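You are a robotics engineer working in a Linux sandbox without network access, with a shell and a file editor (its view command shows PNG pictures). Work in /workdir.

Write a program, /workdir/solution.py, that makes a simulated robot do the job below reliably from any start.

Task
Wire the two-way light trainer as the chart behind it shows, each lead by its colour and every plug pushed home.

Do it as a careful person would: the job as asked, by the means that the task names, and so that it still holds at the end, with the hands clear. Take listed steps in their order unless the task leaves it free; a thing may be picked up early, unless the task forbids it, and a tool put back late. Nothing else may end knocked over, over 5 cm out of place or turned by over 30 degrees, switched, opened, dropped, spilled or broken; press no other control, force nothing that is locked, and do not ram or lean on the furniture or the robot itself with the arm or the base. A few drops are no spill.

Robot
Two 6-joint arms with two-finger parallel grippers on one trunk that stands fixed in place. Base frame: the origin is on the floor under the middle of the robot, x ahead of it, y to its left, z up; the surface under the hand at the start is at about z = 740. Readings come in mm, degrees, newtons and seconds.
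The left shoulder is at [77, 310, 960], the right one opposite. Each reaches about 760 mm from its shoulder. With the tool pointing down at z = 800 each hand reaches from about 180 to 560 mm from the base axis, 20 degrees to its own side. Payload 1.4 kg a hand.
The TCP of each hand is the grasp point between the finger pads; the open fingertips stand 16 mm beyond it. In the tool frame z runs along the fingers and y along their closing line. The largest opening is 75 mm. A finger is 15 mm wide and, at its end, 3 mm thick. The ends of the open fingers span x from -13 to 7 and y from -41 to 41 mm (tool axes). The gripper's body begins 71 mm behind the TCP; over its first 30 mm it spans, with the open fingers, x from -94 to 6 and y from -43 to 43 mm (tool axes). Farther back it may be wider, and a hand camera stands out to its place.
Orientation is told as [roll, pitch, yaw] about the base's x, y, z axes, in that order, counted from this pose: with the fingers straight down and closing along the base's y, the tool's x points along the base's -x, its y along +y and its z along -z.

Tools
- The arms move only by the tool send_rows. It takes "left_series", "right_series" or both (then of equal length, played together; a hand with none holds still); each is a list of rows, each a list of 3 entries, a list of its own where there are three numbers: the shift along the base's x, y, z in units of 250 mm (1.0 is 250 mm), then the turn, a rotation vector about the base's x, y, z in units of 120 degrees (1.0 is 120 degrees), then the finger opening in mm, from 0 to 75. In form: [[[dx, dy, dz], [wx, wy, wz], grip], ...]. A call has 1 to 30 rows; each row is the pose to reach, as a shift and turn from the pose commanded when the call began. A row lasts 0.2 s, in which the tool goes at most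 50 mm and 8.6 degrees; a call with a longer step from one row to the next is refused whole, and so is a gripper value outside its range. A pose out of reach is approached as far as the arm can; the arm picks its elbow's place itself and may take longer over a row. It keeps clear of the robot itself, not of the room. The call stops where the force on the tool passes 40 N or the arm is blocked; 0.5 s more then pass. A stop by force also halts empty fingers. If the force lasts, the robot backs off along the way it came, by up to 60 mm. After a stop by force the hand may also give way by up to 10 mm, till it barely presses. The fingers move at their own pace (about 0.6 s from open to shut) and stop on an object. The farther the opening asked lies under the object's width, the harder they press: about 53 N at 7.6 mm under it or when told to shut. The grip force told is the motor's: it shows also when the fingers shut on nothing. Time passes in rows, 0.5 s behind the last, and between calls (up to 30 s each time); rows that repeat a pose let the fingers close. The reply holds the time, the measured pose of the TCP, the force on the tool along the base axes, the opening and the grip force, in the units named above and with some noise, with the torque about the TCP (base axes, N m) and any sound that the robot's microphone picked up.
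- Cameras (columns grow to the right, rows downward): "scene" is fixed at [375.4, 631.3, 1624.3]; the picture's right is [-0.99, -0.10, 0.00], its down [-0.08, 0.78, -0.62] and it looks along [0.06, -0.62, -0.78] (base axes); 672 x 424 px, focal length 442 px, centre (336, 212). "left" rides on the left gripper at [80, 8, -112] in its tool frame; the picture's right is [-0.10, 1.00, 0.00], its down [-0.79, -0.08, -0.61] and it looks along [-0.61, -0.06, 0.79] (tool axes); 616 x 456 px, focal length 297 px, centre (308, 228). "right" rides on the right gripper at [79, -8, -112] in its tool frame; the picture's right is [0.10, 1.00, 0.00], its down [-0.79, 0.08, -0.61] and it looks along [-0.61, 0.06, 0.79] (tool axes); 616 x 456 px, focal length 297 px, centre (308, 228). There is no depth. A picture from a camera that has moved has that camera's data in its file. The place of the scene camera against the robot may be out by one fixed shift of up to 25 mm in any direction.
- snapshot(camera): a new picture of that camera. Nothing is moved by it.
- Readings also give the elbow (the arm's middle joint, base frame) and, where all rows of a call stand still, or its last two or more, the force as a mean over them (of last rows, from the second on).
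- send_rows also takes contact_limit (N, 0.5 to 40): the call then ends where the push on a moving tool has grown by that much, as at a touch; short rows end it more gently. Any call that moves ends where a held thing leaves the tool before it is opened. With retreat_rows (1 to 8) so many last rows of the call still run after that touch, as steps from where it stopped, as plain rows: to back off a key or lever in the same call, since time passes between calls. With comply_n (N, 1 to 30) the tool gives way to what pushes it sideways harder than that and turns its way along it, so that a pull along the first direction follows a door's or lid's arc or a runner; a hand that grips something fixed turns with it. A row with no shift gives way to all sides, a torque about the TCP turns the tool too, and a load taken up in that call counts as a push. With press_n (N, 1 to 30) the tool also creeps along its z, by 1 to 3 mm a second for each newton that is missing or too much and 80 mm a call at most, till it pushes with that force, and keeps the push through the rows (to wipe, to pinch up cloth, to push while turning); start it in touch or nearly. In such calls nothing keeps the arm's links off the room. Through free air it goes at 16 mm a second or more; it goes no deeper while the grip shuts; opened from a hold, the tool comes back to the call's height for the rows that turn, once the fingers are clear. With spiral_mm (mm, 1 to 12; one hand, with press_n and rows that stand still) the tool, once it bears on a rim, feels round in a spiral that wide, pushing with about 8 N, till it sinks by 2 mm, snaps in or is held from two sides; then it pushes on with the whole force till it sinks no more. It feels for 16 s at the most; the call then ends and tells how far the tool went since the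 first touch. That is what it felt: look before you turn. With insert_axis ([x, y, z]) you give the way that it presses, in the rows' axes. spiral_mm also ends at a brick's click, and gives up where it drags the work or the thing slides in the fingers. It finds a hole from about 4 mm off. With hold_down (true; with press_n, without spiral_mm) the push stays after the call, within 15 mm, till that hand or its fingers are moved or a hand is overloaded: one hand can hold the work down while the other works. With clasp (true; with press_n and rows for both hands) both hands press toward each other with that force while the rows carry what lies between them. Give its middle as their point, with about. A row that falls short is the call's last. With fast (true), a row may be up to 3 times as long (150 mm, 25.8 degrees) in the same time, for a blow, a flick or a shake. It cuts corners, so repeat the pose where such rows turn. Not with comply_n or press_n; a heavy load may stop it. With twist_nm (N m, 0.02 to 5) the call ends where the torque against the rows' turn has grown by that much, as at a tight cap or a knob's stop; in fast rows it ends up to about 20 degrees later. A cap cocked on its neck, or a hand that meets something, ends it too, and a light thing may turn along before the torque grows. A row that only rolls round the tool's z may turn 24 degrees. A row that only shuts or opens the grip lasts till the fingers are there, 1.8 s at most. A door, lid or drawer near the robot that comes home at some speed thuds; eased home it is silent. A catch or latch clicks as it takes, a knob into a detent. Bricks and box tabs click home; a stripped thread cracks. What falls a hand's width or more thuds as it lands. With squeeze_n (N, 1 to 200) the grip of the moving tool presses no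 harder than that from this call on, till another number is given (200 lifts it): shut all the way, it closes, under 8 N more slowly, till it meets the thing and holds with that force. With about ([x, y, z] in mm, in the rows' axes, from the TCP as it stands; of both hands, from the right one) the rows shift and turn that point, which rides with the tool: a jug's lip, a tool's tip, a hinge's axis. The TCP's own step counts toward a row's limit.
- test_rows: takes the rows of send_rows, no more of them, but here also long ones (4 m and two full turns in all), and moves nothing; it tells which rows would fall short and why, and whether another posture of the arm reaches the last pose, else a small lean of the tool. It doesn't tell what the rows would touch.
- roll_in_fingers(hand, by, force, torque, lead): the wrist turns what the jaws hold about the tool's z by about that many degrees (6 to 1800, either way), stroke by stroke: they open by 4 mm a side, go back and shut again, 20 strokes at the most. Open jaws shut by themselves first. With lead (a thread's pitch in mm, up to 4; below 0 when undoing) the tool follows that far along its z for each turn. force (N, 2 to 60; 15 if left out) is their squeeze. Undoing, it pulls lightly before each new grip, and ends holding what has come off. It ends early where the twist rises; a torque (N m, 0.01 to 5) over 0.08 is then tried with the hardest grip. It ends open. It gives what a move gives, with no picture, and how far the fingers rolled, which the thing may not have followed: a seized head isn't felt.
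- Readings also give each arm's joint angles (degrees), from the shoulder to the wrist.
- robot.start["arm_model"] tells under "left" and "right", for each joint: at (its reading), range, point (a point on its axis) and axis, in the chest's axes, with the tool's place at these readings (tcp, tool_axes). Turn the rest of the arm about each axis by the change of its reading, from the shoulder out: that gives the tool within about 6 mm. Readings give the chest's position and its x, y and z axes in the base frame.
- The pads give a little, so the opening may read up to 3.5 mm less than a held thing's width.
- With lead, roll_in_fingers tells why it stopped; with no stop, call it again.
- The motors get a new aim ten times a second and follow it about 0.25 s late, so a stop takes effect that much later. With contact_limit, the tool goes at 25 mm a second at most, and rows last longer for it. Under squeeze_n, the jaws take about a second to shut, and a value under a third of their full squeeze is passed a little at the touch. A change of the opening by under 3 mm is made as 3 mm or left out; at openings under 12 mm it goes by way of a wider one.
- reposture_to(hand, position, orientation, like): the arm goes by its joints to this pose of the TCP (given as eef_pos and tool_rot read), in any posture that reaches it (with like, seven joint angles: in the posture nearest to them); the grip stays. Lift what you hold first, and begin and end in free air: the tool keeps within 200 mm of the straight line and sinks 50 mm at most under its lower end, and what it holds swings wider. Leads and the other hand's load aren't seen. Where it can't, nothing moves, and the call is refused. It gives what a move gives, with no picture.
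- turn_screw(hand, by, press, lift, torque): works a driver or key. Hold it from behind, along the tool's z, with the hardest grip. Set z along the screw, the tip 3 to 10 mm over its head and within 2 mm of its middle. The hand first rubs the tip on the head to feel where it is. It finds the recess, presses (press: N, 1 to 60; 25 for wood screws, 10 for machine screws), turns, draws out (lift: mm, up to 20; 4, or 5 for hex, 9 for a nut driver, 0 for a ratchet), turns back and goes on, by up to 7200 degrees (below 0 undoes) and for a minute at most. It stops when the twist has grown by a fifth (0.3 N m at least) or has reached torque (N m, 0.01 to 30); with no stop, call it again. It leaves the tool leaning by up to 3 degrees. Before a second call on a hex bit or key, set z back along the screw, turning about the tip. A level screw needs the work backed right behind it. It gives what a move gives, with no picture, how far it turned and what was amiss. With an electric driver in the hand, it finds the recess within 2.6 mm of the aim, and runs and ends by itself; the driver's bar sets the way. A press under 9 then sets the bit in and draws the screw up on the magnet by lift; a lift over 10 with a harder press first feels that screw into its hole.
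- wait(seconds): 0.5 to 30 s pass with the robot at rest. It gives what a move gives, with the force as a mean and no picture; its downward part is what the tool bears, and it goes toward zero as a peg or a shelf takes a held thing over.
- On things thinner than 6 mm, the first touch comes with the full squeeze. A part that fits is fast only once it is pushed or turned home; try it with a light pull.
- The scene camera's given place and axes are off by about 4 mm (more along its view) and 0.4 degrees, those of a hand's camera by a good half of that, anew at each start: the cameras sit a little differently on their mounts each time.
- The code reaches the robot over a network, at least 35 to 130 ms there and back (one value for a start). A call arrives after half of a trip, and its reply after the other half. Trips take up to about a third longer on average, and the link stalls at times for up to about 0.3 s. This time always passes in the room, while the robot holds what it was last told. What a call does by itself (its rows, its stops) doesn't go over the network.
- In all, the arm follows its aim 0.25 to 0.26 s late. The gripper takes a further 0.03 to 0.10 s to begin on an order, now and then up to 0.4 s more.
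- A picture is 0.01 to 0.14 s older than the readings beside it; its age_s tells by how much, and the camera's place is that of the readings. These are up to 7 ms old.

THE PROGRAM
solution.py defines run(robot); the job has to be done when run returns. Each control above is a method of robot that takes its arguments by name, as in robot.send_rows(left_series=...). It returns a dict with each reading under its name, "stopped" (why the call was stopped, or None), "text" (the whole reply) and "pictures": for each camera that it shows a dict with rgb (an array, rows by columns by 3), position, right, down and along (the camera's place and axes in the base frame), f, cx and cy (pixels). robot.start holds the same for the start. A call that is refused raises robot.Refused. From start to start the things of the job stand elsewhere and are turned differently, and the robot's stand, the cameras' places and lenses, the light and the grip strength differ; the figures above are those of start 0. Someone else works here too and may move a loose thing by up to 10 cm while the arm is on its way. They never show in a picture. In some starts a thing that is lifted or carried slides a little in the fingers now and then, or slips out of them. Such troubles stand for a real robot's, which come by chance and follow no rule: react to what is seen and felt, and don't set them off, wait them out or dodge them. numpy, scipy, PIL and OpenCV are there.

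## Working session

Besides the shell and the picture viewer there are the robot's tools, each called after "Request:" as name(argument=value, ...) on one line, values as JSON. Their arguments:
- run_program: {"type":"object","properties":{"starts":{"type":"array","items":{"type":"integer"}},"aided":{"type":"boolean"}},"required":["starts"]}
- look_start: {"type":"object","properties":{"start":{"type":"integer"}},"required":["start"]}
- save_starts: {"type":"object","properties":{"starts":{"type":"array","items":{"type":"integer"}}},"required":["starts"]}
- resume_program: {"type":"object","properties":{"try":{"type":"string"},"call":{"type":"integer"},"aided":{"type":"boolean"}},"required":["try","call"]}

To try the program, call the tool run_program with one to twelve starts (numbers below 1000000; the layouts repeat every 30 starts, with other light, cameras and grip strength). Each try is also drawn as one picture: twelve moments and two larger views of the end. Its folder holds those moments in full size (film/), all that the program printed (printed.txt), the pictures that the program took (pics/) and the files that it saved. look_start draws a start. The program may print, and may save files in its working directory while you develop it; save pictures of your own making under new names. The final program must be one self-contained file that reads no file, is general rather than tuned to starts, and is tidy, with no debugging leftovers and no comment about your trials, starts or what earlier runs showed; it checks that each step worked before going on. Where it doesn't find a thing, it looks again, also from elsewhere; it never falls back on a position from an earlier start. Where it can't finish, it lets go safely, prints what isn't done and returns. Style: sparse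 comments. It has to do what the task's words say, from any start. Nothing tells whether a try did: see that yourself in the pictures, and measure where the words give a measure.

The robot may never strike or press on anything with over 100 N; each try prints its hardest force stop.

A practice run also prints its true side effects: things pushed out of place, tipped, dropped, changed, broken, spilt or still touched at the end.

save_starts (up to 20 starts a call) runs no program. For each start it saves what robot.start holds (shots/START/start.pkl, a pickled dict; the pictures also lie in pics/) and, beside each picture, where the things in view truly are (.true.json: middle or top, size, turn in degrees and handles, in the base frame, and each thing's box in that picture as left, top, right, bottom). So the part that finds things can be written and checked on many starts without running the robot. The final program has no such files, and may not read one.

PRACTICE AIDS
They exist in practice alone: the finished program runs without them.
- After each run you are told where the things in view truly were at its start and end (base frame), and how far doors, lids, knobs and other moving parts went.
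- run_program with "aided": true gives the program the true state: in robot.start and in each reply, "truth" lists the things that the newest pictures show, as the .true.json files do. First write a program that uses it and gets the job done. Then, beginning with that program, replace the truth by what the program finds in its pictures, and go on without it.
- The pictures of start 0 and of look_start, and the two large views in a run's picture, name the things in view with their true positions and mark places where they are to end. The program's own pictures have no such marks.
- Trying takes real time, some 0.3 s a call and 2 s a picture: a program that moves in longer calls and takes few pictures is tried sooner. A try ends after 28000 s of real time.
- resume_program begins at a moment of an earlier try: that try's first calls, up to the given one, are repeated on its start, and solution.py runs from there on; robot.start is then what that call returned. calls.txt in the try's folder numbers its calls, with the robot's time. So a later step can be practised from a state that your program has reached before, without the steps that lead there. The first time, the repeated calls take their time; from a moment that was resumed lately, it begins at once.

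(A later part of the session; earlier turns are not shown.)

```bash
cd /workdir/dev && cat p4_plug.py p4b_hand.py p5_move.py
```

```text
def ring(x, radius):
    t = np.radians(np.arange(0, 360, 45))
    return np.stack([0 * t + x, radius * np.cos(t), radius * np.sin(t)], -1)


PLUG_BODY = np.vstack([corners((1 - BODY, BODY - 1), (-HALF, HALF), (-4.4, 4.4)),
                       corners((1 - BODY, BODY - 1), (-4.4, 4.4), (-HALF, HALF)), ring(-BODY, 5.2), ring(BODY, 5.2)])
PLUG_TAIL = np.vstack([ring(-BODY, 3.9), ring(-TAIL, 2.5)])
PLUG_PIN = np.vstack([ring(BODY, 2.0), ring(PIN, 2.0)])
TRAINER_SOLIDS = [corners((-2, 102), (-271, 271), (-40, 36)), corners((12, 92), (-225, 105), (34, 50)),
                  corners((25, 80), (-215, -163), (34, 72))]
FLANKS = corners(np.arange(-13, 14), np.r_[-16:-8, 9:17], (2 - HALF,))
PLUG_TOP = corners(np.arange(-13, 13), np.arange(-3, 3.1, 1), (HALF,))

Plug = collections.namedtuple('Plug', 'score pose dirt')


def colour_features(rgb, free=1.0):
    """Log ratios red/green and blue/green and log brightness, with the wood as reference."""
    image = rgb.astype(np.float32)
    r, g, b = np.moveaxis(image + 1, -1, 0)
    wood = (r > 1.08 * g) & (r < 1.5 * g) & (b < 0.75 * g) & (b > 0.42 * g) & (g > 70) & (free > 0)
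    if wood.sum() > 500:
        image = image * (np.float32([205, 165, 100]) / np.median(image[wood], 0))
        image[(r > 248) & (g > 215) & (b > 0.45 * g) & (b < 0.8 * g)] = 230, 185, 112  # wood in glare
    r, g, b = np.moveaxis(np.log(blur(image, 0.6) + 10), -1, 0)
    return r - g, b - g, (r + g + b) / 3


def colour_map(features, colour):
    red, blue, light = features
    tests = {
        'blue': lambda: [ramp(blue - red, -0.1, 0.45), ramp(blue, -0.1, 0.1)],
        'green': lambda: [ramp(red, -0.05, -0.4), ramp(blue, -0.1, -0.35)],
        'orange': lambda: [ramp(red, 0.33, 0.52), ramp(blue + 0.5 * light, 1.85, 1.65) + ramp(light, 4.45, 4.65)],
        'brown': lambda: [ramp(red + 0.25 * blue, 0.14, 0.26), ramp(light, 4.85, 4.5), ramp(blue, -0.95, -0.75)],
        'grey': lambda: [ramp(blue - red, -0.55, -0.3), ramp(blue - red, 0.3, 0.1), ramp(red, -0.2, -0.08),
                         ramp(light, 4.1, 4.4)],
        'black': lambda: [ramp(light, 4.7, 4.3), ramp(red, 0.36, 0.24), ramp(red, -0.25, -0.1), ramp(blue, 0.3, 0.1)],
        'shade': lambda: [ramp(blue + 0.4 * np.maximum(0, 3.9 - light), -0.33, -0.43)],
        'wood': lambda: [ramp(red, 0.08, 0.14), ramp(red, 0.45, 0.36), ramp(blue, -0.28, -0.38), ramp(light, 4.2, 4.5)],
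        'yellow': lambda: [ramp(blue, -0.85, -1.05), ramp(red, 0.42, 0.34), ramp(red, 0.0, 0.08), ramp(light, 4.3, 4.5)],
    }
    return np.min(tests[colour](), 0).astype(np.float32)


def strangers(colour):
    """The bright colours that cannot be taken for this one."""
    return [c for c in ('green', 'blue', 'orange') if c != colour and (c, colour) != ('orange', 'brown')]


def yellow_labels(rgb, camera):
    """Trainer poses suggested by its yellow supply label."""
    mask = colour_map(colour_features(rgb), 'yellow') > 0.5
    mask = cv2.morphologyEx(mask.astype(np.uint8), cv2.MORPH_CLOSE, np.ones((3, 3), np.uint8))
    found = []
    for contour in cv2.findContours(mask, cv2.RETR_EXTERNAL, cv2.CHAIN_APPROX_NONE)[0]:
        if len(contour) > 30:
            outline = camera.on_level(contour[:, 0], TABLE + SOCKET_HEIGHT + YELLOW_LABEL[2])[:, :2].astype(np.float32)
            centre, size, angle = cv2.minAreaRect(outline)
            if 50 < min(size) and max(size) < 110 and cv2.contourArea(outline) > 0.7 * size[0] * size[1]:
                poses = Pose(np.r_[centre, TABLE + SOCKET_HEIGHT], rot_z(angle + np.arange(4) * 90)) @ Pose(-YELLOW_LABEL * [1, 1, 0])
                facing = np.abs(wrap(poses.yaw - heading(poses.p))).argmin()
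                found.append((abs(min(size) - 72) + abs(max(size) - 80), poses[facing]))
    return found


def lying(x, y, yaw, table=TABLE):
    return Pose(np.stack([x, y, 0 * x + table + HALF], -1), rot_z(yaw))


class Patch:
    """An enlarged cut-out of some maps, on which solids can be drawn to a fraction of a pixel."""

    def __init__(self, camera, maps, centre, radius):
        depth = max((centre - camera.pose.p) @ camera.pose.R[:, 2], 40.0)
        zoom = 2.5 * depth / camera.f
        size = int(2.5 * 2 * radius)
        self.camera = Camera(camera.pose, camera.f * zoom,
                             (camera.centre - camera.project(centre)) * zoom + size / 2)
        warp = np.c_[np.eye(2) * zoom, self.camera.centre - camera.centre * zoom]
        self.maps = [cv2.warpAffine(m, warp, (size, size)) for m in maps]

    def draw(self, solids, pose):
        mask = np.zeros(self.maps[0].shape, np.uint8)
        for solid in solids:
            hull = cv2.convexHull((self.camera.project(pose(solid)) * 16).astype(np.int32))
            cv2.fillConvexPoly(mask, hull, 255, cv2.LINE_AA, 4)
        return mask.astype(np.float32) / 255


def climb(score, start, steps, evaluations=90):
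    simplex = np.vstack([start, start + np.diag(steps)])
    return minimize(lambda x: -score(x), start, method='Nelder-Mead',
                    options={'initial_simplex': simplex, 'maxfev': evaluations, 'xatol': 0.1, 'fatol': 1e9}).x


class TableScan:
    """Looks for plugs that lie on the table in one picture."""

    def __init__(self, view, trainer, solids):
        self.camera, self.trainer = view.camera, trainer
        self.free = view.free * (1 - self.camera.silhouette(map(trainer, solids), view.rgb.shape, 1))
        self.features = colour_features(view.rgb, self.free)
        self.wood = colour_map(self.features, 'wood')
        self.other = {c: colour_map(self.features, c) for c in CHART}
        # The blurred rim of a blue cord looks grey, and wood in deep shade looks black.
        shade = self.other['black'] * colour_map(self.features, 'shade')
        self.other['black'] -= cv2.morphologyEx(shade, cv2.MORPH_OPEN, np.ones((4, 4), np.uint8)).clip(0, shade)
        self.other['grey'] *= 1 - cv2.dilate(self.other['blue'], np.ones((5, 5), np.uint8))

    def sees(self, points):
        steep = norm(points - self.camera.pose.p) < 2.0 * (self.camera.pose.p[2] - TABLE)
        return steep & (self.camera.sample([self.free], points)[0] > 0.99)

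    def candidates(self, colour, centre, radius):
        """Peaks of a bar-shaped filter, turned in steps, over the table seen from above."""
        axis = np.arange(-radius, radius + 1, 2.0)
        y, x = np.meshgrid(centre[1] + axis, centre[0] + axis)
        points = np.stack([x, y, 0 * x + TABLE + HALF], -1)
        own, wood, free = self.camera.sample([self.other[colour] * self.free, self.wood * self.free, self.free], points)
        own *= np.linalg.norm(points - self.camera.pose.p, axis=-1) < 3.0 * (self.camera.pose.p[2] - TABLE)
        dy, dx = np.meshgrid(np.arange(-24, 25, 2.0), np.arange(-24, 25, 2.0))
        responses = []
        for angle in np.radians(np.arange(0, 180, 15)):
            along = np.abs(dx * np.cos(angle) + dy * np.sin(angle))
            across = np.abs(dy * np.cos(angle) - dx * np.sin(angle))
            core, flank = 1.0 * (along < 15) * (across < 5), 1.0 * (along < 15) * (across > 11) * (across < 17)
            responses.append(cv2.filter2D(own, -1, core / core.sum() - 0.7 * flank / flank.sum()))
        best = np.max(responses, 0) * (blur(wood, 10) > 0.15 * blur(free, 10))
        peaks = np.argwhere((best > 0.42) & (best == cv2.dilate(best, np.ones((5, 5), np.uint8))))
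        peaks = sorted(map(tuple, peaks), key=lambda rc: -best[rc])[:6]
        return [np.array([x[rc], y[rc], 15.0 * np.argmax([r[rc] for r in responses])]) for rc in peaks]

    def fit(self, colour, start):
        """Fits the plug's outline; returns its score and pose."""
        others = np.max([m for c, m in self.other.items() if c != colour], 0) * (1 - self.other[colour])
        patch = Patch(self.camera, [self.other[colour], others, self.free, self.wood], lying(*start).p, 62)
        own, others, free, wood = patch.maps
        gain = (2 * own - 1 + 0.7 * others) * free
        x = climb(lambda x: (gain * patch.draw([PLUG_BODY, PLUG_TAIL], lying(*x))).sum(), start, [2, 2, 8])
        pose = lying(*x)
        body = patch.draw([PLUG_BODY], pose)
        margin = cv2.dilate(body, np.ones((19, 19), np.uint8)) - cv2.dilate(body, np.ones((7, 7), np.uint8))

        def share(image, mask, unseen):
            return ((image * mask * free).sum() + 20 * unseen) / ((mask * free).sum() + 20)

        def outside(solid):
            return patch.draw([solid], pose) * (1 - body)

        cord = max(share(own, outside(np.vstack([ring(-TAIL, 1), ring(-TAIL - 16, 1) + [0, s, -1]])), 0.4)
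                   for s in range(-8, 9, 2))
        score = (share(own + 0.5 * others, body, 0) - share(own, margin, 0)
                 + 0.4 * (share(own, outside(PLUG_TAIL), 0.4) + cord - 2)
                 - 0.3 * share(own, outside(PLUG_PIN * [1, 1.8, 1.8]), 0.4)
                 - 0.3 * share(own, outside(np.vstack([ring(PIN + 3, 1.5), ring(PIN + 12, 1.5)])), 0.2)
                 - ramp(share(wood, margin, 0), 0.25, 0.0) * 0.5
                 - ramp((body * free).sum() / (body.sum() + 1), 0.85, 0.3))
        return score, pose

    def dirt(self, colour, pose):
        """How much lies where the fingers would go; a cord across the plug counts double."""
        free = self.free * (1 - self.camera.silhouette([pose(PLUG_BODY)], self.free.shape, 3))
        wood, own, seen = self.camera.sample([self.wood, self.other[colour], free], pose(FLANKS)[None])
        seen *= (self.trainer.inv() @ pose)(FLANKS)[:, 0] > TABLE_EDGE + 4
        bright = np.max([self.other[c] for c in strangers(colour)], 0)
        return (((1 - wood + own) * seen).sum() / (seen.sum() + 20)
                + self.camera.sample([bright], pose(PLUG_TOP)[None])[0].mean())

    def plugs(self, colour, centre, radius):
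        fits = [self.fit(colour, start + [0, 0, flip])
                for start in self.candidates(colour, centre, radius) for flip in (0, 180)]
        found = []
        for score, pose in sorted(fits, key=lambda f: -f[0]):
            if score > 0.3 and all(norm(pose.p - other.pose.p) > 11 for other in found):
                found.append(Plug(score, pose, self.dirt(colour, pose)))
        return found

    def cord(self, colour, near):
        """The piece of cord that runs through or close by a pose, or None."""
        shift, turn, _ = corners(np.arange(-12, 12.1, 0.5), np.arange(-30, 31, 10), (0,)).T
        poses = near @ Pose(np.outer(shift, [0, 1, 0]), rot_z(turn))
        core, flanks = [self.camera.sample([self.other[colour] * self.free], poses(corners(np.arange(-9, 10), ys, (2 - HALF,))))[0]
                        for ys in ((-1, 0, 1), (-6, 6))]
        score = core.mean(1) - flanks.mean(1) - np.abs(shift) / 80
        return poses[score.argmax()] if score.max() > 0.3 else None


class TableMap:
    """The table round the trainer as last seen from above: bare wood and each lead's colour."""
    POINTS = corners(np.arange(-200, 261, 2), np.arange(-560, 561, 2), (2 - SOCKET_HEIGHT,)).reshape(231, 561, 3)
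    TURNS = np.array([0, 8, -8, 20, -20])

    def __init__(self):
        self.layers = {name: np.zeros(self.POINTS.shape[:2], np.float32) for name in ('wood', *CHART)}
        self.age()

    def age(self):
        self.range = np.full(self.POINTS.shape[:2], np.inf)

    def update(self, scan):
        """Takes over what a scan shows, unless it was seen from much closer since anything was moved."""
        points = scan.trainer(self.POINTS)
        distance = norm(points - scan.camera.pose.p)
        seen = scan.sees(points) & (self.POINTS[..., 0] > TABLE_EDGE) & (distance < self.range + 40)
        self.range[seen] = np.minimum(self.range, distance)[seen]
        for name, image in {'wood': scan.wood, **scan.other}.items():
            self.layers[name][seen] = scan.camera.sample([blur(image, 0.6)], points)[0][seen]

    def at(self, name, points):
        cells = np.float32((points[..., :2] - self.POINTS[0, 0, :2]) / 2)
        return cv2.remap(self.layers[name], cells[..., 1], cells[..., 0], cv2.INTER_LINEAR)

    def course(self, colour, plug):
        """Points along a plug and its short lead."""
        return np.vstack([plug([[PIN, 0, 0], [0, 0, 0]])[:, :2], self.trace(colour, plug([-TAIL, 0, 0]), plug.yaw + 180, 340)])

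    def touches(self, path, colour):
        return (self.at(colour, path[:, None] + 14 * direction(np.arange(0, 360, 10))[:, :2]) > 0.7).sum() > 4

    def lumps(self, colour):
        """The middles of patches that may be one or two plugs of a colour."""
        mask = cv2.morphologyEx(np.uint8(self.layers[colour] > 0.5), cv2.MORPH_OPEN, np.ones((4, 4), np.uint8))
        _, _, stats, middles = cv2.connectedComponentsWithStats(mask)
        points = [self.POINTS[int(row), int(col)] for (col, row), area in zip(middles, stats[:, 4]) if 30 < area < 330]
        return [point for point in points if abs(point[1]) < 500]

    def trace(self, colour, start, yaws, length):
        """Follows a cord from a point in steps of 5 mm, as far as it shows."""
        yaws = np.atleast_1d(yaws)
        paths, scores = np.tile(start[:2], (len(yaws), 1, 1)), np.zeros(len(yaws))
        best, best_path = 0, paths[0]
        for _ in range(int(length / 5)):
            yaws = yaws[:, None] + self.TURNS
            ends = paths[:, -1:] + 5 * direction(yaws)[..., :2]
            fresh = (norm(ends[:, :, None] - paths[:, None, :-3]) > 5).all(-1)
            own = self.at(colour, ends) * fresh - 0.5 * sum(self.at(other, ends) for other in strangers(colour))
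            scores = (scores[:, None] + 2.5 * own - self.at('wood', ends) - 0.15
                      - np.abs(self.TURNS) / 50).ravel()
            order, ends, yaws = np.argsort(-scores), ends.reshape(-1, 2), yaws.ravel()
            keep = order[np.sort(np.unique(np.c_[ends // 2, yaws // 12][order], axis=0, return_index=True)[1])[:200]]
            paths = np.concatenate([paths[keep // len(self.TURNS)], ends[keep, None]], 1)
            yaws, scores = yaws[keep], scores[keep]
            if scores[0] > best:
                best, best_path = scores[0], paths[0]
            elif scores[0] < best - 16:
                break
        return best_path


def plug_edges():
    """Points on the edges that show in the fingers, with their normals, weights and whether they are on the outline."""
    edges = [((14.4, y, 5.4), (0.5, 0, 0.87), 1.0, True) for y in (-4, -3.3, -2.6, 2.6, 3.3, 4)]
    edges += [((-14.2, y, 5.6), (0.5, 0, 0.87), 0.6, False) for y in (-3, -1, 1, 3)]
    for s in (1, -1):
        edges += [((-14.4, 4.2 * s, -5.3), (-0.5, 0.2 * s, -0.85), 0.7, True),
                  ((-14.5, 5.2 * s, -4.8), (-0.35, 0.7 * s, -0.6), 0.7, True),
                  ((-14.3, 5.9 * s, -3), (0, s, 0), 0.4, True), ((-23.5, 2.5 * s, 0), (0, s, 0), 0.3, False)]
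    return map(np.array, zip(*edges))


def fit_hold(view, colour, hold):
    """Corrects the pose of the plug in the fingers by its edges in the picture."""
    features = colour_features(view.rgb, view.free)
    image = np.log(blur(view.rgb.astype(np.float32), 0.5) + 12)
    wood, own = colour_map(features, 'wood'), colour_map(features, colour)
    points, normals, weights, outline = plug_edges()
    changes = corners(np.arange(-10, 10.1, 1), np.arange(-4, 4.1, 1 / 3), np.arange(-12, 26.1, 2))
    pitch = changes[:, 2]
    doubt = 1.2 * np.log1p(norm(changes[:, :2] / [3.5, 1.6]) ** 2) + np.where(pitch < 0, 1, 0.5) * np.log1p((pitch / 3.5) ** 2)
    # A plug that lay nose down was higher, and nearer than it seemed.
    slope = np.sin(np.radians(np.maximum(pitch, 0)))
    changes = changes + np.outer(np.maximum(BODY * slope, PIN * slope - 4), [-1.5, 1, 0])
    plugs = hold.inv() @ Pose(np.insert(changes[:, :2], 1, 0, 1), about(1, pitch))
    inner, outer = [view.in_hand.sample([image], plugs(points + d * normals))[0] for d in (-0.6, 0.6)]
    contrast = norm(inner - outer)
    score = contrast / (contrast + 0.2)
    deep, far = [view.in_hand.sample([wood, own], plugs(points + d * normals)) for d in (-1.5, 1.5)]
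    score += outline * (-0.6 * deep[0] + (0.4 * (deep[1] - far[1]) if colour in ('green', 'blue', 'orange') else 0))
    total = score @ weights - doubt
    best = total.argmax()
    near = np.exp(4 * (total - total[best])) * (np.abs(changes - changes[best]) <= (4, 2, 4)).all(1)
    x, z, pitch = near @ changes / near.sum()
    dbg('   hold', np.array([x, z, pitch]), int(100 * score[best] @ weights / weights.sum()))  #DBG
    return (hold.inv() @ Pose([x, 0, z], about(1, pitch))).inv()


def cover(view, colour, hold):
    """The share of the held plug's top that shows a colour."""
    image = colour_map(colour_features(view.rgb, view.free), colour)
    return view.in_hand.sample([image], hold.inv()(PLUG_TOP)[None])[0].mean()


def shows(view, trainer, plug, colour):
    """Whether a plug is seen at a pose in the trainer frame."""
    image = colour_map(colour_features(view.rgb, view.free), colour)
    return view.camera.seen_from(trainer).sample([image], plug(PLUG_TOP)[None])[0].mean() > 0.5


def plug_gap(view, trainer, home, colour):
    """How far a plug stands out from its place in a socket; one that does not show counts as far out."""
    if not shows(view, trainer, home, colour):
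        return 4.0
    camera = view.camera.seen_from(trainer)
    image = np.log(blur(view.rgb.astype(np.float32), 0.5) + 12)
    points, normals, _, outline = plug_edges()
    points = points + np.outer(np.where(outline, 2.0, 0.5), [1, 0, 0])
    gaps = np.arange(-0.6, 8, 0.1)
    inner, outer = [camera.sample([image], home.moved(np.outer(gaps, [-1, 0, 0]))(points + d * normals))[0] for d in (-0.6, 0.6)]
    contrast = norm(inner - outer)
    return gaps[(contrast / (contrast + 0.3))[:, normals[:, 0] != 0].sum(1).argmax()]


# A dying swing, which lets the joints settle in the middle of their friction.
DITHER = np.outer((-0.7, 0.6, -0.5, 0.4, -0.3, 0.15, 0.0), STICTION * [1, 1.35, -1, 1, 1, 1])
STRAIN = np.array([2.5, 3.2, 3.2, 5.5, 5.5, 6.0])


def glide(arm, start, goal, step=44.0, straight=True):
    """Tool poses from one joint vector to another, turning as the joints would."""
    a, b, count = arm.fk(start), arm.fk(goal), 1
    while True:
        poses = []
        for s in np.linspace(0, 1, count + 1):
            pose, line = arm.fk(start + (goal - start) * s), a.p + (b.p - a.p) * s
            poses.append(Pose(line if straight else np.r_[pose.p[:2], line[2]], pose.R))
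        worst = max(max(norm(u.p - v.p) / step, norm(rotvec(u.R @ v.R.T)) / 7.8) for u, v in zip(poses, poses[1:]))
        if worst <= 1:
            return poses[1:]
        count = max(count + 1, int(count * worst))


def route(arm, goals, **manner):
    return [pose for start, goal in zip(goals, goals[1:]) for pose in glide(arm, start, goal, **manner)]


def evenly(goals):
    """Joint goals along the same way, smoothed so that a dangling plug does not start to swing."""
    way = np.r_[0, np.cumsum(norm(np.diff(goals, axis=0)) + 1e-6)]
    steps = np.linspace(0, way[-1], int(np.clip(way[-1] / 2.5, 8, 25)))
    path = np.array([np.interp(steps, way, angles) for angles in np.transpose(goals)]).T
    return uniform_filter1d(np.pad(path, ((3, 3), (0, 0)), 'edge'), 6, axis=0, mode='nearest')[1:]


def row_to(arm, pose):
    return [((pose.p - arm.aim.p) / 250).tolist(), (rotvec(pose.R @ arm.aim.R.T) / 120).tolist(), float(arm.grip)]


class Rig:
    """Moves the arms and takes pictures."""

    def __init__(self, robot):
        self.robot = robot
        self.arms = [Arm(robot.start, side) for side in SIDES]
        self.snapped = False
        self.reply = robot.start  #DBG

    def reaches(self, arm, tool):
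        """Whether the robot, asked without moving it, finds a pose clear of its own body."""
        rows = {arm.side + '_series': [row_to(arm, arm.fk(arm.posture(tool)))]}
        return arm.leeway(tool) > 10 or 'no clear posture' not in self.robot.test_rows(**rows)['text']

    def play(self, arm, path):
        """Plays a list of tool poses; returns why it stopped, or None."""
        while path:
            rows = list(itertools.takewhile(lambda row: norm(row[1]) < 1.25, (row_to(arm, pose) for pose in path[:30])))
            reply = self.robot.send_rows(**{arm.side + '_series': rows})
            self.reply = reply  #DBG
            arm.read(reply)
            self.snapped |= 'snap' in str(reply.get('heard'))
            short = 'out of reach' in reply['text'] and norm(arm.force) < 6
            if 'out of reach' in reply['text']: dbg('  !! short', [l for l in reply['text'].splitlines() if 'out of reach' in l][0][55:160], [f.name for f in traceback.extract_stack()[-5:-1]])  #DBG
            arm.aim = arm.fk(arm.q) if reply['stopped'] or short else path[len(rows) - 1]
            arm.cmd, path = arm.joints_of(arm.aim, arm.q), path[len(rows):]
            LOG.append(('move', dict(side=arm.side, q=arm.q, cmd=arm.cmd, text=reply['text'] if reply['stopped'] or reply.get('heard') else '', clock=reply['clock'], F=arm.force, opening=arm.opening, n=len(rows), by=[f.name for f in traceback.extract_stack()[-4:-1]])))  #DBG
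            if reply['stopped'] or reply.get('heard'): dbg('  !!', reply['clock'], str(reply['stopped'])[:90], reply.get('heard'))  #DBG
            if reply['stopped']:
                return reply['stopped']
            if reply['clock'] > LIMIT: raise TimeoutError  #DBG
        return None

    def drive(self, arm, goals, then=(), **manner):
        """Goes through joint goals, which may lie beyond what the hand touches, and then through offsets."""
        return self.play(arm, route(arm, [arm.cmd, *goals], **manner) + route(arm, [goals[-1], *(goals[-1] + d for d in then)]))

    def held_back(self, arm, force):
        stretch = np.interp(arm.q[2], (30, 70), (1, 0))
        return (norm(arm.force) > force + 3.5 * stretch and (np.abs(arm.cmd - arm.q) > STRAIN * (1 + 1.6 * stretch)).any()
                or norm(arm.aim.p - arm.fk(arm.q).p) > 32 + 25 * stretch)

    def go(self, arm, goals, **manner):
        """A move that is meant to touch nothing; returns how far the joints then lag."""
        stopped = self.drive(arm, goals, **manner)
        if stopped:
            raise Setback(stopped)
        if np.abs(arm.cmd - arm.q).max() > 3: dbg('  !! lag', arm.cmd - arm.q, 'q', arm.q, 'F', arm.force)  #DBG
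        if self.held_back(arm, 6):
            self.drive(arm, [arm.q])
            raise Setback('the hand is held back')
        return arm.cmd - arm.q

    def move(self, arm, *goals, **manner):
        if goals:
            self.go(arm, goals, **manner)
            arm.allow_for_lag()

    def creep(self, arm, near, goal, within):
        """Comes up to near with each joint already turning towards goal; returns their lag, which then stays the same."""
        way, line = np.sign(goal - near), arm.fk(goal).p - arm.fk(near).p
        run, lead = way * np.maximum(0.6 * np.abs(goal - near) + STICTION, 2.8 * STICTION), 0.7 * way * STICTION
        for i in range(6):
            lag = self.go(arm, [near + lead - share * run for share in (1, 1, 0.75, 0.5, 0.25, 0)], step=20)
            off = norm(np.cross(arm.fk(arm.q).p - arm.fk(near).p, line)) / norm(line)
            if i and off < within + 1.2 * max(0, i - 2):
                dbg('    crept', i + 1, arm.fk(arm.q).p - arm.fk(near).p)  #DBG
                return lag
            lead = (lead + lag) / 2 if i else lag
        raise Setback('the hand does not come into line')

    def tow(self, arm, *goals):
        """Moves what is held in short stages, and backs off if a lead holds it back."""
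        path = route(arm, [arm.cmd, *goals], step=27)
        while path:
            stage = 57 if norm(arm.force) < 4.5 else 30
            back, count = arm.cmd, 1 + sum(norm(pose.p - arm.aim.p) < stage for pose in path[1:5])
            stopped, path = self.play(arm, path[:count]), path[count:]
            self.check_held(arm)
            if stopped or self.held_back(arm, 4) or norm(arm.force) > np.interp(arm.q[2], (30, 70), (13, 9)):
                dbg('  !! caught', arm.cmd - arm.q, 'F', arm.force)  #DBG
                self.drive(arm, [back])
                raise Setback('a lead is caught')

    def holding(self, arm):
        return arm.grip < 2 and arm.opening > arm.load

    def check_held(self, arm):
        if not self.holding(arm):
            raise Setback('the fingers are empty')

    def set_grip(self, arm, opening):
        arm.grip = opening
        self.play(arm, [arm.aim])

    def look(self, arm):
        reply = self.robot.snapshot(camera=arm.side)
        view = View(arm, reply['pictures'][arm.side])
        view.truth = reply.get('truth')  #DBG
        self.n = getattr(self, 'n', 0) + 1; view.n = self.n  #DBG
        view.entry = dict(n=self.n, side=arm.side, picture={**reply['pictures'][arm.side], 'rgb': None}, truth=view.truth, opening=arm.opening, errors=arm.errors.copy(), shift=arm.mount_shift.copy(), q=view.q, place=self.calibration.place.copy(), seated=dict(self.seated), clock=self.reply['clock'], by=[f.name for f in traceback.extract_stack() if f.name not in ('scan', 'look')][-1])  #DBG
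        LOG.append(('snap', view.entry))  #DBG
        return view
```

```bash
cd /workdir/dev && cat p6_plan.py
```

```text
OPEN, SHUT, PINCH = 26.0, 11.2, 18.0
STANDOFF = 14.0
FLEX = 0.4
RELAY = 25.0
LANE = -115.0
ROLLS = (0, 12, -12, 24, -24, 35, -35, 45, -45)
CAMERA_SOLID = corners((60, 100), (-30, 30), (-92, -135))
MOTOR_SOLID = corners((5, -90), (-55, 55), (-100, -200))
# Room that is better left alone: the chart behind the trainer and the bench to its sides.
SOFT_SOLIDS = [corners((200, 450), (-330, 330), (-40, 300)), corners((-190, 450), (540, 900), (-40, 30)),
               corners((-190, 450), (-900, -560), (-40, 30))]

Plan = collections.namedtuple('Plan', 'cost risk arm target tool turn tilt roll skew direct', defaults=[None] * 8)
Tug = collections.namedtuple('Tug', 'cost arm target tool skew goal spot roll', defaults=[None] * 6 + [0])


def hand_points(opening):
    return np.unique([a + (b - a) * s for solid in gripper_solids(opening) + [CAMERA_SOLID, MOTOR_SOLID]
                      for a, b in itertools.combinations(solid, 2) if norm(a - b) > 10
                      for s in (0, 0.25, 0.5, 0.75, 1)], axis=0)


def clearance(tools, points, solids):
    points = tools(points).astype(np.float32)
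    low, high, least = points.min(1), points.max(1), np.full(len(points), 99.0)
    for solid in solids:
        a, b = np.float32(solid.min(0)), np.float32(solid.max(0))
        close = ((low < b + 15) & (high > a - 15)).all(1)
        gap = np.maximum(a - points[close], points[close] - b)
        least[close] = np.minimum(least[close], (norm(np.maximum(gap, 0)) + np.minimum(gap.max(-1), 0)).min(-1))
    return least


def grasp_poses(turn, tilt, roll, along, opening):
    """Tool poses in the frame of a lying plug, with the fingertips on the table."""
    R = hand_rotation(0, tilt, roll)
    z = -HALF - (R @ fingertips(opening).T)[..., 2, :].min(-1)
    hand = Pose(np.stack([-(R @ [2, 0, 16])[..., 0], -z * R[..., 2, 1] / R[..., 1, 1], z], -1), R)
    return Pose(np.multiply.outer(along, [1, 0, 0]), rot_z(turn)) @ hand


def at_socket(socket, depth, R=np.eye(3), offset=(0, 0)):
    """A plug's pose in the trainer frame, with the tip of its pin at that depth."""
    return Pose([depth, SOCKET_Y[socket] + offset[0], offset[1]], R) @ Pose([-PIN, 0, 0])


def cord_root(socket):
    return np.array([-50.0, SOCKET_Y[socket], 0])


def spots_at(points, yaw):
    """Poses of lying plugs in the trainer frame."""
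    return lying(points[..., 0], points[..., 1], yaw, -SOCKET_HEIGHT)


def backwards(hold):
    return abs(hand_angles(hold.R)[0]) > 90


def aloft(arm, hold, colour, points, clear=70):
    """Tool poses, high up, from which a held lead hangs with its lower pin that far over these points."""
    way, extra = (points - arm.base) * [1, 1, 0], CORD_LENGTH[colour] - 300
    yaw, tilt = heading(way), np.interp(norm(way), (280, 600), (47, 77)) + 0.21 * extra
    ahead = -70 if backwards(hold) else -30 if colour in LONG else 22
    return Pose(points * [1, 1, 0] + ahead * direction(yaw) + [0, 0, TABLE + 368 + 0.93 * extra + clear], hand_rotation(yaw, tilt))


class Planner:
    """Chooses arms, grasps and places to lay a plug down. Costs are on one scale; 30 is a doubtful step."""

    def __init__(self, calibration, seated):
        self.calibration, self.seated = calibration, seated
        self.arms, self.table, self.failures = calibration.arms, TableMap(), []
        self.turn, self.skew, self.roll, self.tilt, self.along = np.array(list(itertools.product(
            (0, 180), (0, 10, -10, 20, -20, 30, -30), (0, 8, -8, 16, -16), (25, 16, 34, 6, 42), (-3, -7))), float).T
        self.grasps = grasp_poses(self.turn + self.skew, self.tilt, self.roll, self.along * (1 - np.abs(self.skew) / 30), OPEN)
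        self.holds = grasp_poses(0, self.tilt[:10], 0, self.along[:10], SHUT)
        self.style = (0.2 * np.abs(self.tilt - 32) + 0.2 * np.abs(self.roll) + self.roll ** 2 / 50 + self.turn / 40
                      + 2 * np.maximum(0, self.tilt + np.abs(self.roll) / 2 - 41)
                      + 0.1 * np.abs(self.skew) + self.skew ** 2 / 100 - 0.3 * (self.along + 3))
        self.open_hand, self.shut_hand = hand_points(OPEN), hand_points(SHUT)

    @property
    def trainer(self):
        return self.calibration.trainer

    def solids(self):
        return TRAINER_SOLIDS + [corners((-44, 0), SOCKET_Y[s] + np.array([-7, 7]), (-7, 7)) for s in self.seated]

    def table_cost(self, arm, tools):
        """The cost of putting the open hand at each of these poses; infinite where it cannot go."""
        leeway = np.minimum(arm.leeway(tools), arm.leeway(tools.moved([0, 0, 25])))
        cost, reached = np.full(len(leeway), np.inf), leeway > 1
        if reached.any():
            local = self.trainer.inv() @ tools[reached]
            cords = [corners((-80, -44), SOCKET_Y[s] + np.array([-15, 15]), (-30, 4)) for s in self.seated]
            hard = clearance(local, self.open_hand, self.solids())
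            soft = clearance(local, self.open_hand, SOFT_SOLIDS + cords)
            sight = tools[reached](np.linspace(arm.stated_mount.p - [0, 0, 26], [25, 0, 16], 12))
            hidden = (np.abs(sight) < STAND - [30, 15, 25]).all(-1).any(-1)
            cost[reached] = np.where(hard < 3, np.inf, 5 * ramp(leeway[reached], 10, 0) + 12 * ramp(hard, 14, 3)
                                     + 15 * ramp(soft, 5, -30) + 30 * hidden)
        return cost

    def socket_cost(self, arm, holds, socket, start=-STANDOFF - 6, margin=0):
        """The cost of pushing a plug home, for each roll about its pin and each way of holding it."""
        costs = []
        for roll in ROLLS:
            home, before = [at_socket(socket, depth, about(0, roll)) @ holds for depth in (HOME, start)]
            leeway = np.minimum(arm.leeway(self.trainer @ home, 10), arm.leeway(self.trainer @ before, 3))
            room = clearance(home, self.shut_hand, TRAINER_SOLIDS)
            costs.append(np.where((leeway < margin) | (room < margin / 2), np.inf, 10 * np.maximum(0, -leeway)
                                  + abs(roll) / 6 + roll ** 2 / 144 + 8 * ramp(leeway, 15, 0) + 12 * ramp(room, 7, 0)))
        return np.array(costs)

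    def past_failures(self, point, skew=0, roll=0):
        return sum(8 + 12 * ramp(np.abs(skew - failed.skew) + np.abs(roll - failed.roll), 25, 0)
                   for failed in self.failures if norm(failed.target.p - point) < 15)

    def pick(self, plug, socket):
        """The best way to pick a plug up: straight for its socket, or else to lay it down better."""
        tools, best = plug @ self.grasps, Plan(np.inf, np.inf)
        style = self.style + self.past_failures(plug.p, self.skew, self.roll)
        for arm in self.arms:
            onward = np.minimum(np.resize(self.socket_cost(arm, self.holds, socket).min(0), len(style)) + self.turn, RELAY)
            cost = style + onward + 1e4 * (arm.leeway(tools) < 1)
            for batch in np.array_split(np.argsort(cost), 20):
                if cost[batch[0]] > min(best.cost, 1e3):
                    break
                total = cost[batch] + self.table_cost(arm, tools[batch])
                if total.min() < best.cost:
                    i = batch[total.argmin()]
                    best = Plan(total.min(), total.min() - onward[i], arm, plug, tools[i], self.turn[i], self.tilt[i],
                                self.roll[i], self.skew[i], onward[i] < RELAY)
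        return best

    def clutter(self, spots, colour, doubt):
        footprint = spots(corners(np.linspace(-20 - doubt, 26 + doubt, 18), np.linspace(-18 - doubt, 18 + doubt, 16), (0,)))
        return 1 - np.minimum(self.table.at('wood', footprint) + self.table.at(colour, footprint), 1).mean(1)

    def best_spots(self, spots, cost, colour, socket, doubt=0.0):
        """Which of these places suit a plug that is to be taken on to a socket; returns them with their costs."""
        cost, tools = cost + 80 * self.clutter(spots, colour, doubt), self.trainer @ spots @ self.grasps[0]
        takers = [(arm, min(self.socket_cost(arm, self.holds[:1], socket).min(), RELAY)) for arm in self.arms]
        best = np.argsort(cost + np.min([extra + 45 * (arm.leeway(tools) < 1) for arm, extra in takers], 0))[:200]
        return best, cost[best] + np.min([extra + np.minimum(self.table_cost(arm, tools[best]), 45)
                                          for arm, extra in takers], 0)

    def resting_place(self, arm, hold, colour, socket, anchor, nearby):
        """Where to lay a held plug so that some arm can take it from there to its socket."""
        grid = corners(np.arange(-140, -50, 12), np.arange(-378, 379, 18), np.arange(-120, 121, 20))
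        spots = spots_at(grid, grid[:, 2])
        cord, tools = spots([[-55, 0, 0]])[:, 0], self.trainer @ spots @ hold
        cost = (0.02 * np.abs(grid[:, 2]) + 0.01 * np.abs(grid[:, 1] - SOCKET_Y[socket]) + 10 * ramp(cord[:, 0], -165, -200)
                + 1e3 * (arm.leeway(tools) < 1))
        if anchor is None:
            cost += 8 * ramp(cord[:, 0], -135, -185)
        else:
            cost += np.maximum(0, norm(cord - cord_root(anchor)) + 130 - CORD_LENGTH[colour]) / 2
        if nearby:
            cost += 0.15 * np.abs(norm((tools.p - arm.tool().p)[:, :2]) - 45)
        best, cost = self.best_spots(spots, cost, colour, socket)
        cost += self.table_cost(arm, tools[best])
        if cost.min() > 500:
            raise Setback('there is no place to lay the plug down')
        dbg('  rest', cost.min(), grid[best[cost.argmin()]])  #DBG
        return self.trainer @ spots[best[cost.argmin()]]

    def landing(self, arm, hold, colour, y, socket):
        """Where to let the dangling twin down while the held plug is brought to y: the cost, the aim and where it ends."""
        grid = corners(np.arange(-130, -53, 8), np.r_[-230:-89:10, 90:231:10], (0,))
        spots = spots_at(grid + [0, y, 0], heading(grid - [LANE, 0, 0]))
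        # It hangs back towards the robot, and is dragged along where the cord runs out.
        drag = np.outer(np.clip(grid[:, 1], -140, 140) - grid[:, 1], [0, 0.6 * (colour in SHORT), 0])
        rests = spots.moved(drag + [-20, 0, 0])
        cost = (20 * (grid[:, 1] * (SOCKET_Y[socket] - y) < 0) + 0.03 * (230 - np.abs(grid[:, 1]))
                + 10 * ramp(grid[:, 0], -105, -135) + 40 * self.clutter(rests.moved(drag), colour, 8)
                + 1e3 * (arm.leeway(aloft(arm, hold, colour, (self.trainer @ spots @ Pose([PIN, 0, 0])).p)) < 2))
        best, cost = self.best_spots(rests, cost, colour, socket, 10)
        i = best[cost.argmin()]
        return cost.min(), self.trainer @ spots[i], self.trainer @ rests[i]

    def traces(self, colour, anchor, plug):
        """Guesses at a free plug's cord: points from the plug's end on, the length of cord up to each, and a cost."""
        if plug is not None:
            path = self.table.trace(colour, plug([-TAIL, 0, 0]), plug.yaw + 180, 270)
            yield path, 5.0 * np.arange(len(path)), 0
        if anchor is not None:
            path = self.table.trace(colour, cord_root(anchor), 180, CORD_LENGTH[colour])
            yield path[::-1], CORD_LENGTH[colour] - 10 - 5.0 * np.arange(len(path))[::-1], 0
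        for lump in self.table.lumps(colour)[:4]:
            if plug is None or norm(lump - plug.p) > 25:
                path = self.table.trace(colour, lump, np.arange(0, 360, 20), 200)
                yield path, 5.0 * np.arange(len(path)) - TAIL, 25

    def pinches(self, colour, anchor, path, lengths, doubt):
        """The clearest points of a traced cord, each with the best way to pinch it."""
        cords, lengths = spots_at(path[2:-2], heading(path[:-4] - path[4:]))[::3], lengths[2:-2:3]
        core, flanks = [cords(corners(np.arange(-12, 13, 2), ys, (0,))) for ys in ((0,), (-13, -10, -7, 7, 10, 13))]
        raised = (anchor is not None) & (CORD_LENGTH[colour] - lengths < 105)
        costs = (30 * (1 - self.table.at(colour, core).mean(1)) + 90 * (1 - self.table.at('wood', flanks).mean(1))
                 + lengths / 20 + 1e3 * (raised | (lengths < 20)) + [self.past_failures(p) for p in self.trainer(cords.p)])
        turn, skew, tilt = corners((0, 180), (0, 22, -22, 44, -44, 58, -58), (7, 14, 22, 32, 42)).T
        grasps = grasp_poses(turn + skew, tilt, 0, 0 * turn, PINCH)
        for i in np.argsort(costs)[:12]:
            tools = self.trainer @ cords[i] @ grasps
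            for arm in self.arms:
                cost = costs[i] + self.table_cost(arm, tools) + skew ** 2 / 100 + 0.45 * (tilt - 6)
                if cost.min() < 100:
                    best = cost.argmin()
                    yield Tug(cost[best] + doubt, arm, self.trainer @ cords[i], tools[best], skew[best]), lengths[i]

    def drag(self, pinch, length, end, colour, socket, anchor):
        """Adds to a pinch the goal that leaves the trailing plug, now at end, in the best place."""
        start = self.trainer.inv()(pinch.target.p)
        turn, far, _ = corners(np.arange(0, 360, 12), np.arange(30, 331, 20), (0,)).T
        shifts = far[:, None] * direction(turn)
        goals = start + shifts
        pull = (goals - end) * [1, 1, 0]
        moved = norm(pull) - length - TAIL
        line = end + np.linspace(0.1, 1, 16)[:, None, None] * pull
        barred = (((line[..., 0] > -4) & (line[..., 0] < 106) & (np.abs(line[..., 1]) < 275)).any(0) | (moved < 35)
                  | (goals[:, 0] < TABLE_EDGE + 30) | (goals[:, 0] > 160) | (np.abs(goals[:, 1]) > 490))
        swerve = np.abs(wrap(heading(pull) - heading(start - end)))
        barred |= swerve > 100 if anchor is None else norm(goals - cord_root(anchor)) > CORD_LENGTH[colour] - length - 30
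        tools = Pose(pinch.tool.p + shifts @ self.trainer.R.T + [0, 0, 10], np.tile(pinch.tool.R, (len(far), 1, 1)))
        cost = (0.12 * swerve + far / 50 + (30 if anchor is None else 6) * ramp(goals[:, 0], -105, -150)
                + 1e3 * (barred | (pinch.arm.leeway(tools) < 1)))
        spots = spots_at(end + moved[:, None] * direction(heading(pull)), heading(-pull))
        best, cost = self.best_spots(spots, cost, colour, socket, 6)
        halfway = tools[best].moved((pinch.tool.p - tools[best].p) / 2 + [0, 0, 20])
        cost += (self.table_cost(pinch.arm, tools[best]) + self.table_cost(pinch.arm, halfway)) / 3
        i = best[cost.argmin()]
        return pinch._replace(cost=pinch.cost + cost.min(), goal=tools[i], spot=self.trainer @ spots[i])

    def tug(self, colour, socket, anchor, plug):
        """The best way to draw a plug into the open by its cord."""
        best, plug = Tug(500), plug and self.trainer.inv() @ plug
        for path, lengths, doubt in self.traces(colour, anchor, plug):
            if len(path) > 6:
                end = np.r_[path[0], 0] + (lengths[0] + TAIL) * direction(heading(path[0] - path[4]))
                end = plug.p if plug and not doubt else end
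                for pinch, length in sorted(self.pinches(colour, anchor, path, lengths, doubt), key=lambda p: p[0].cost):
                    if pinch.cost < best.cost:
                        best = min(best, self.drag(pinch, length, end, colour, socket, anchor), key=lambda t: t.cost)
        return best


class Approach:
    """A held plug in front of its socket."""

    def __init__(self, arm, frame, hold, socket, roll):
        self.arm, self.frame, self.hold, self.socket, self.roll = arm, frame, hold, socket, roll

    @property
    def pin(self):
        return self.hold.inv()([PIN, 0, 0])

    def above(self, height):
        return height * about(0, self.roll)[1:, 2]

    def tool(self, depth, offset=(0, 0)):
        return self.frame @ at_socket(self.socket, depth, about(0, self.roll), offset) @ self.hold

    def aim(self, depth, force=0.0, offset=(0, 0), torque=(0, 0)):
        """Joint goal that pushes with a force; it bears down a little, as the tip rises under load."""
        q = self.arm.solve(self.tool(depth, offset))
        return q + self.arm.give(q, self.frame.R @ [force, 0, -0.15 * force], self.pin, self.frame.R @ [0, *torque])

    def push(self, force, torque=(0, 0)):
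        return self.aim(HOME + FLEX * force, force, torque=torque)

    def tip(self):
        return (self.frame.inv() @ self.arm.tool())(self.pin) - [0, SOCKET_Y[self.socket], 0]

    def most_force(self):
        """The hardest push that the wrist bears in this posture."""
        return min(30, 26 / np.abs(self.aim(HOME, 1) - self.aim(HOME)).max())
```

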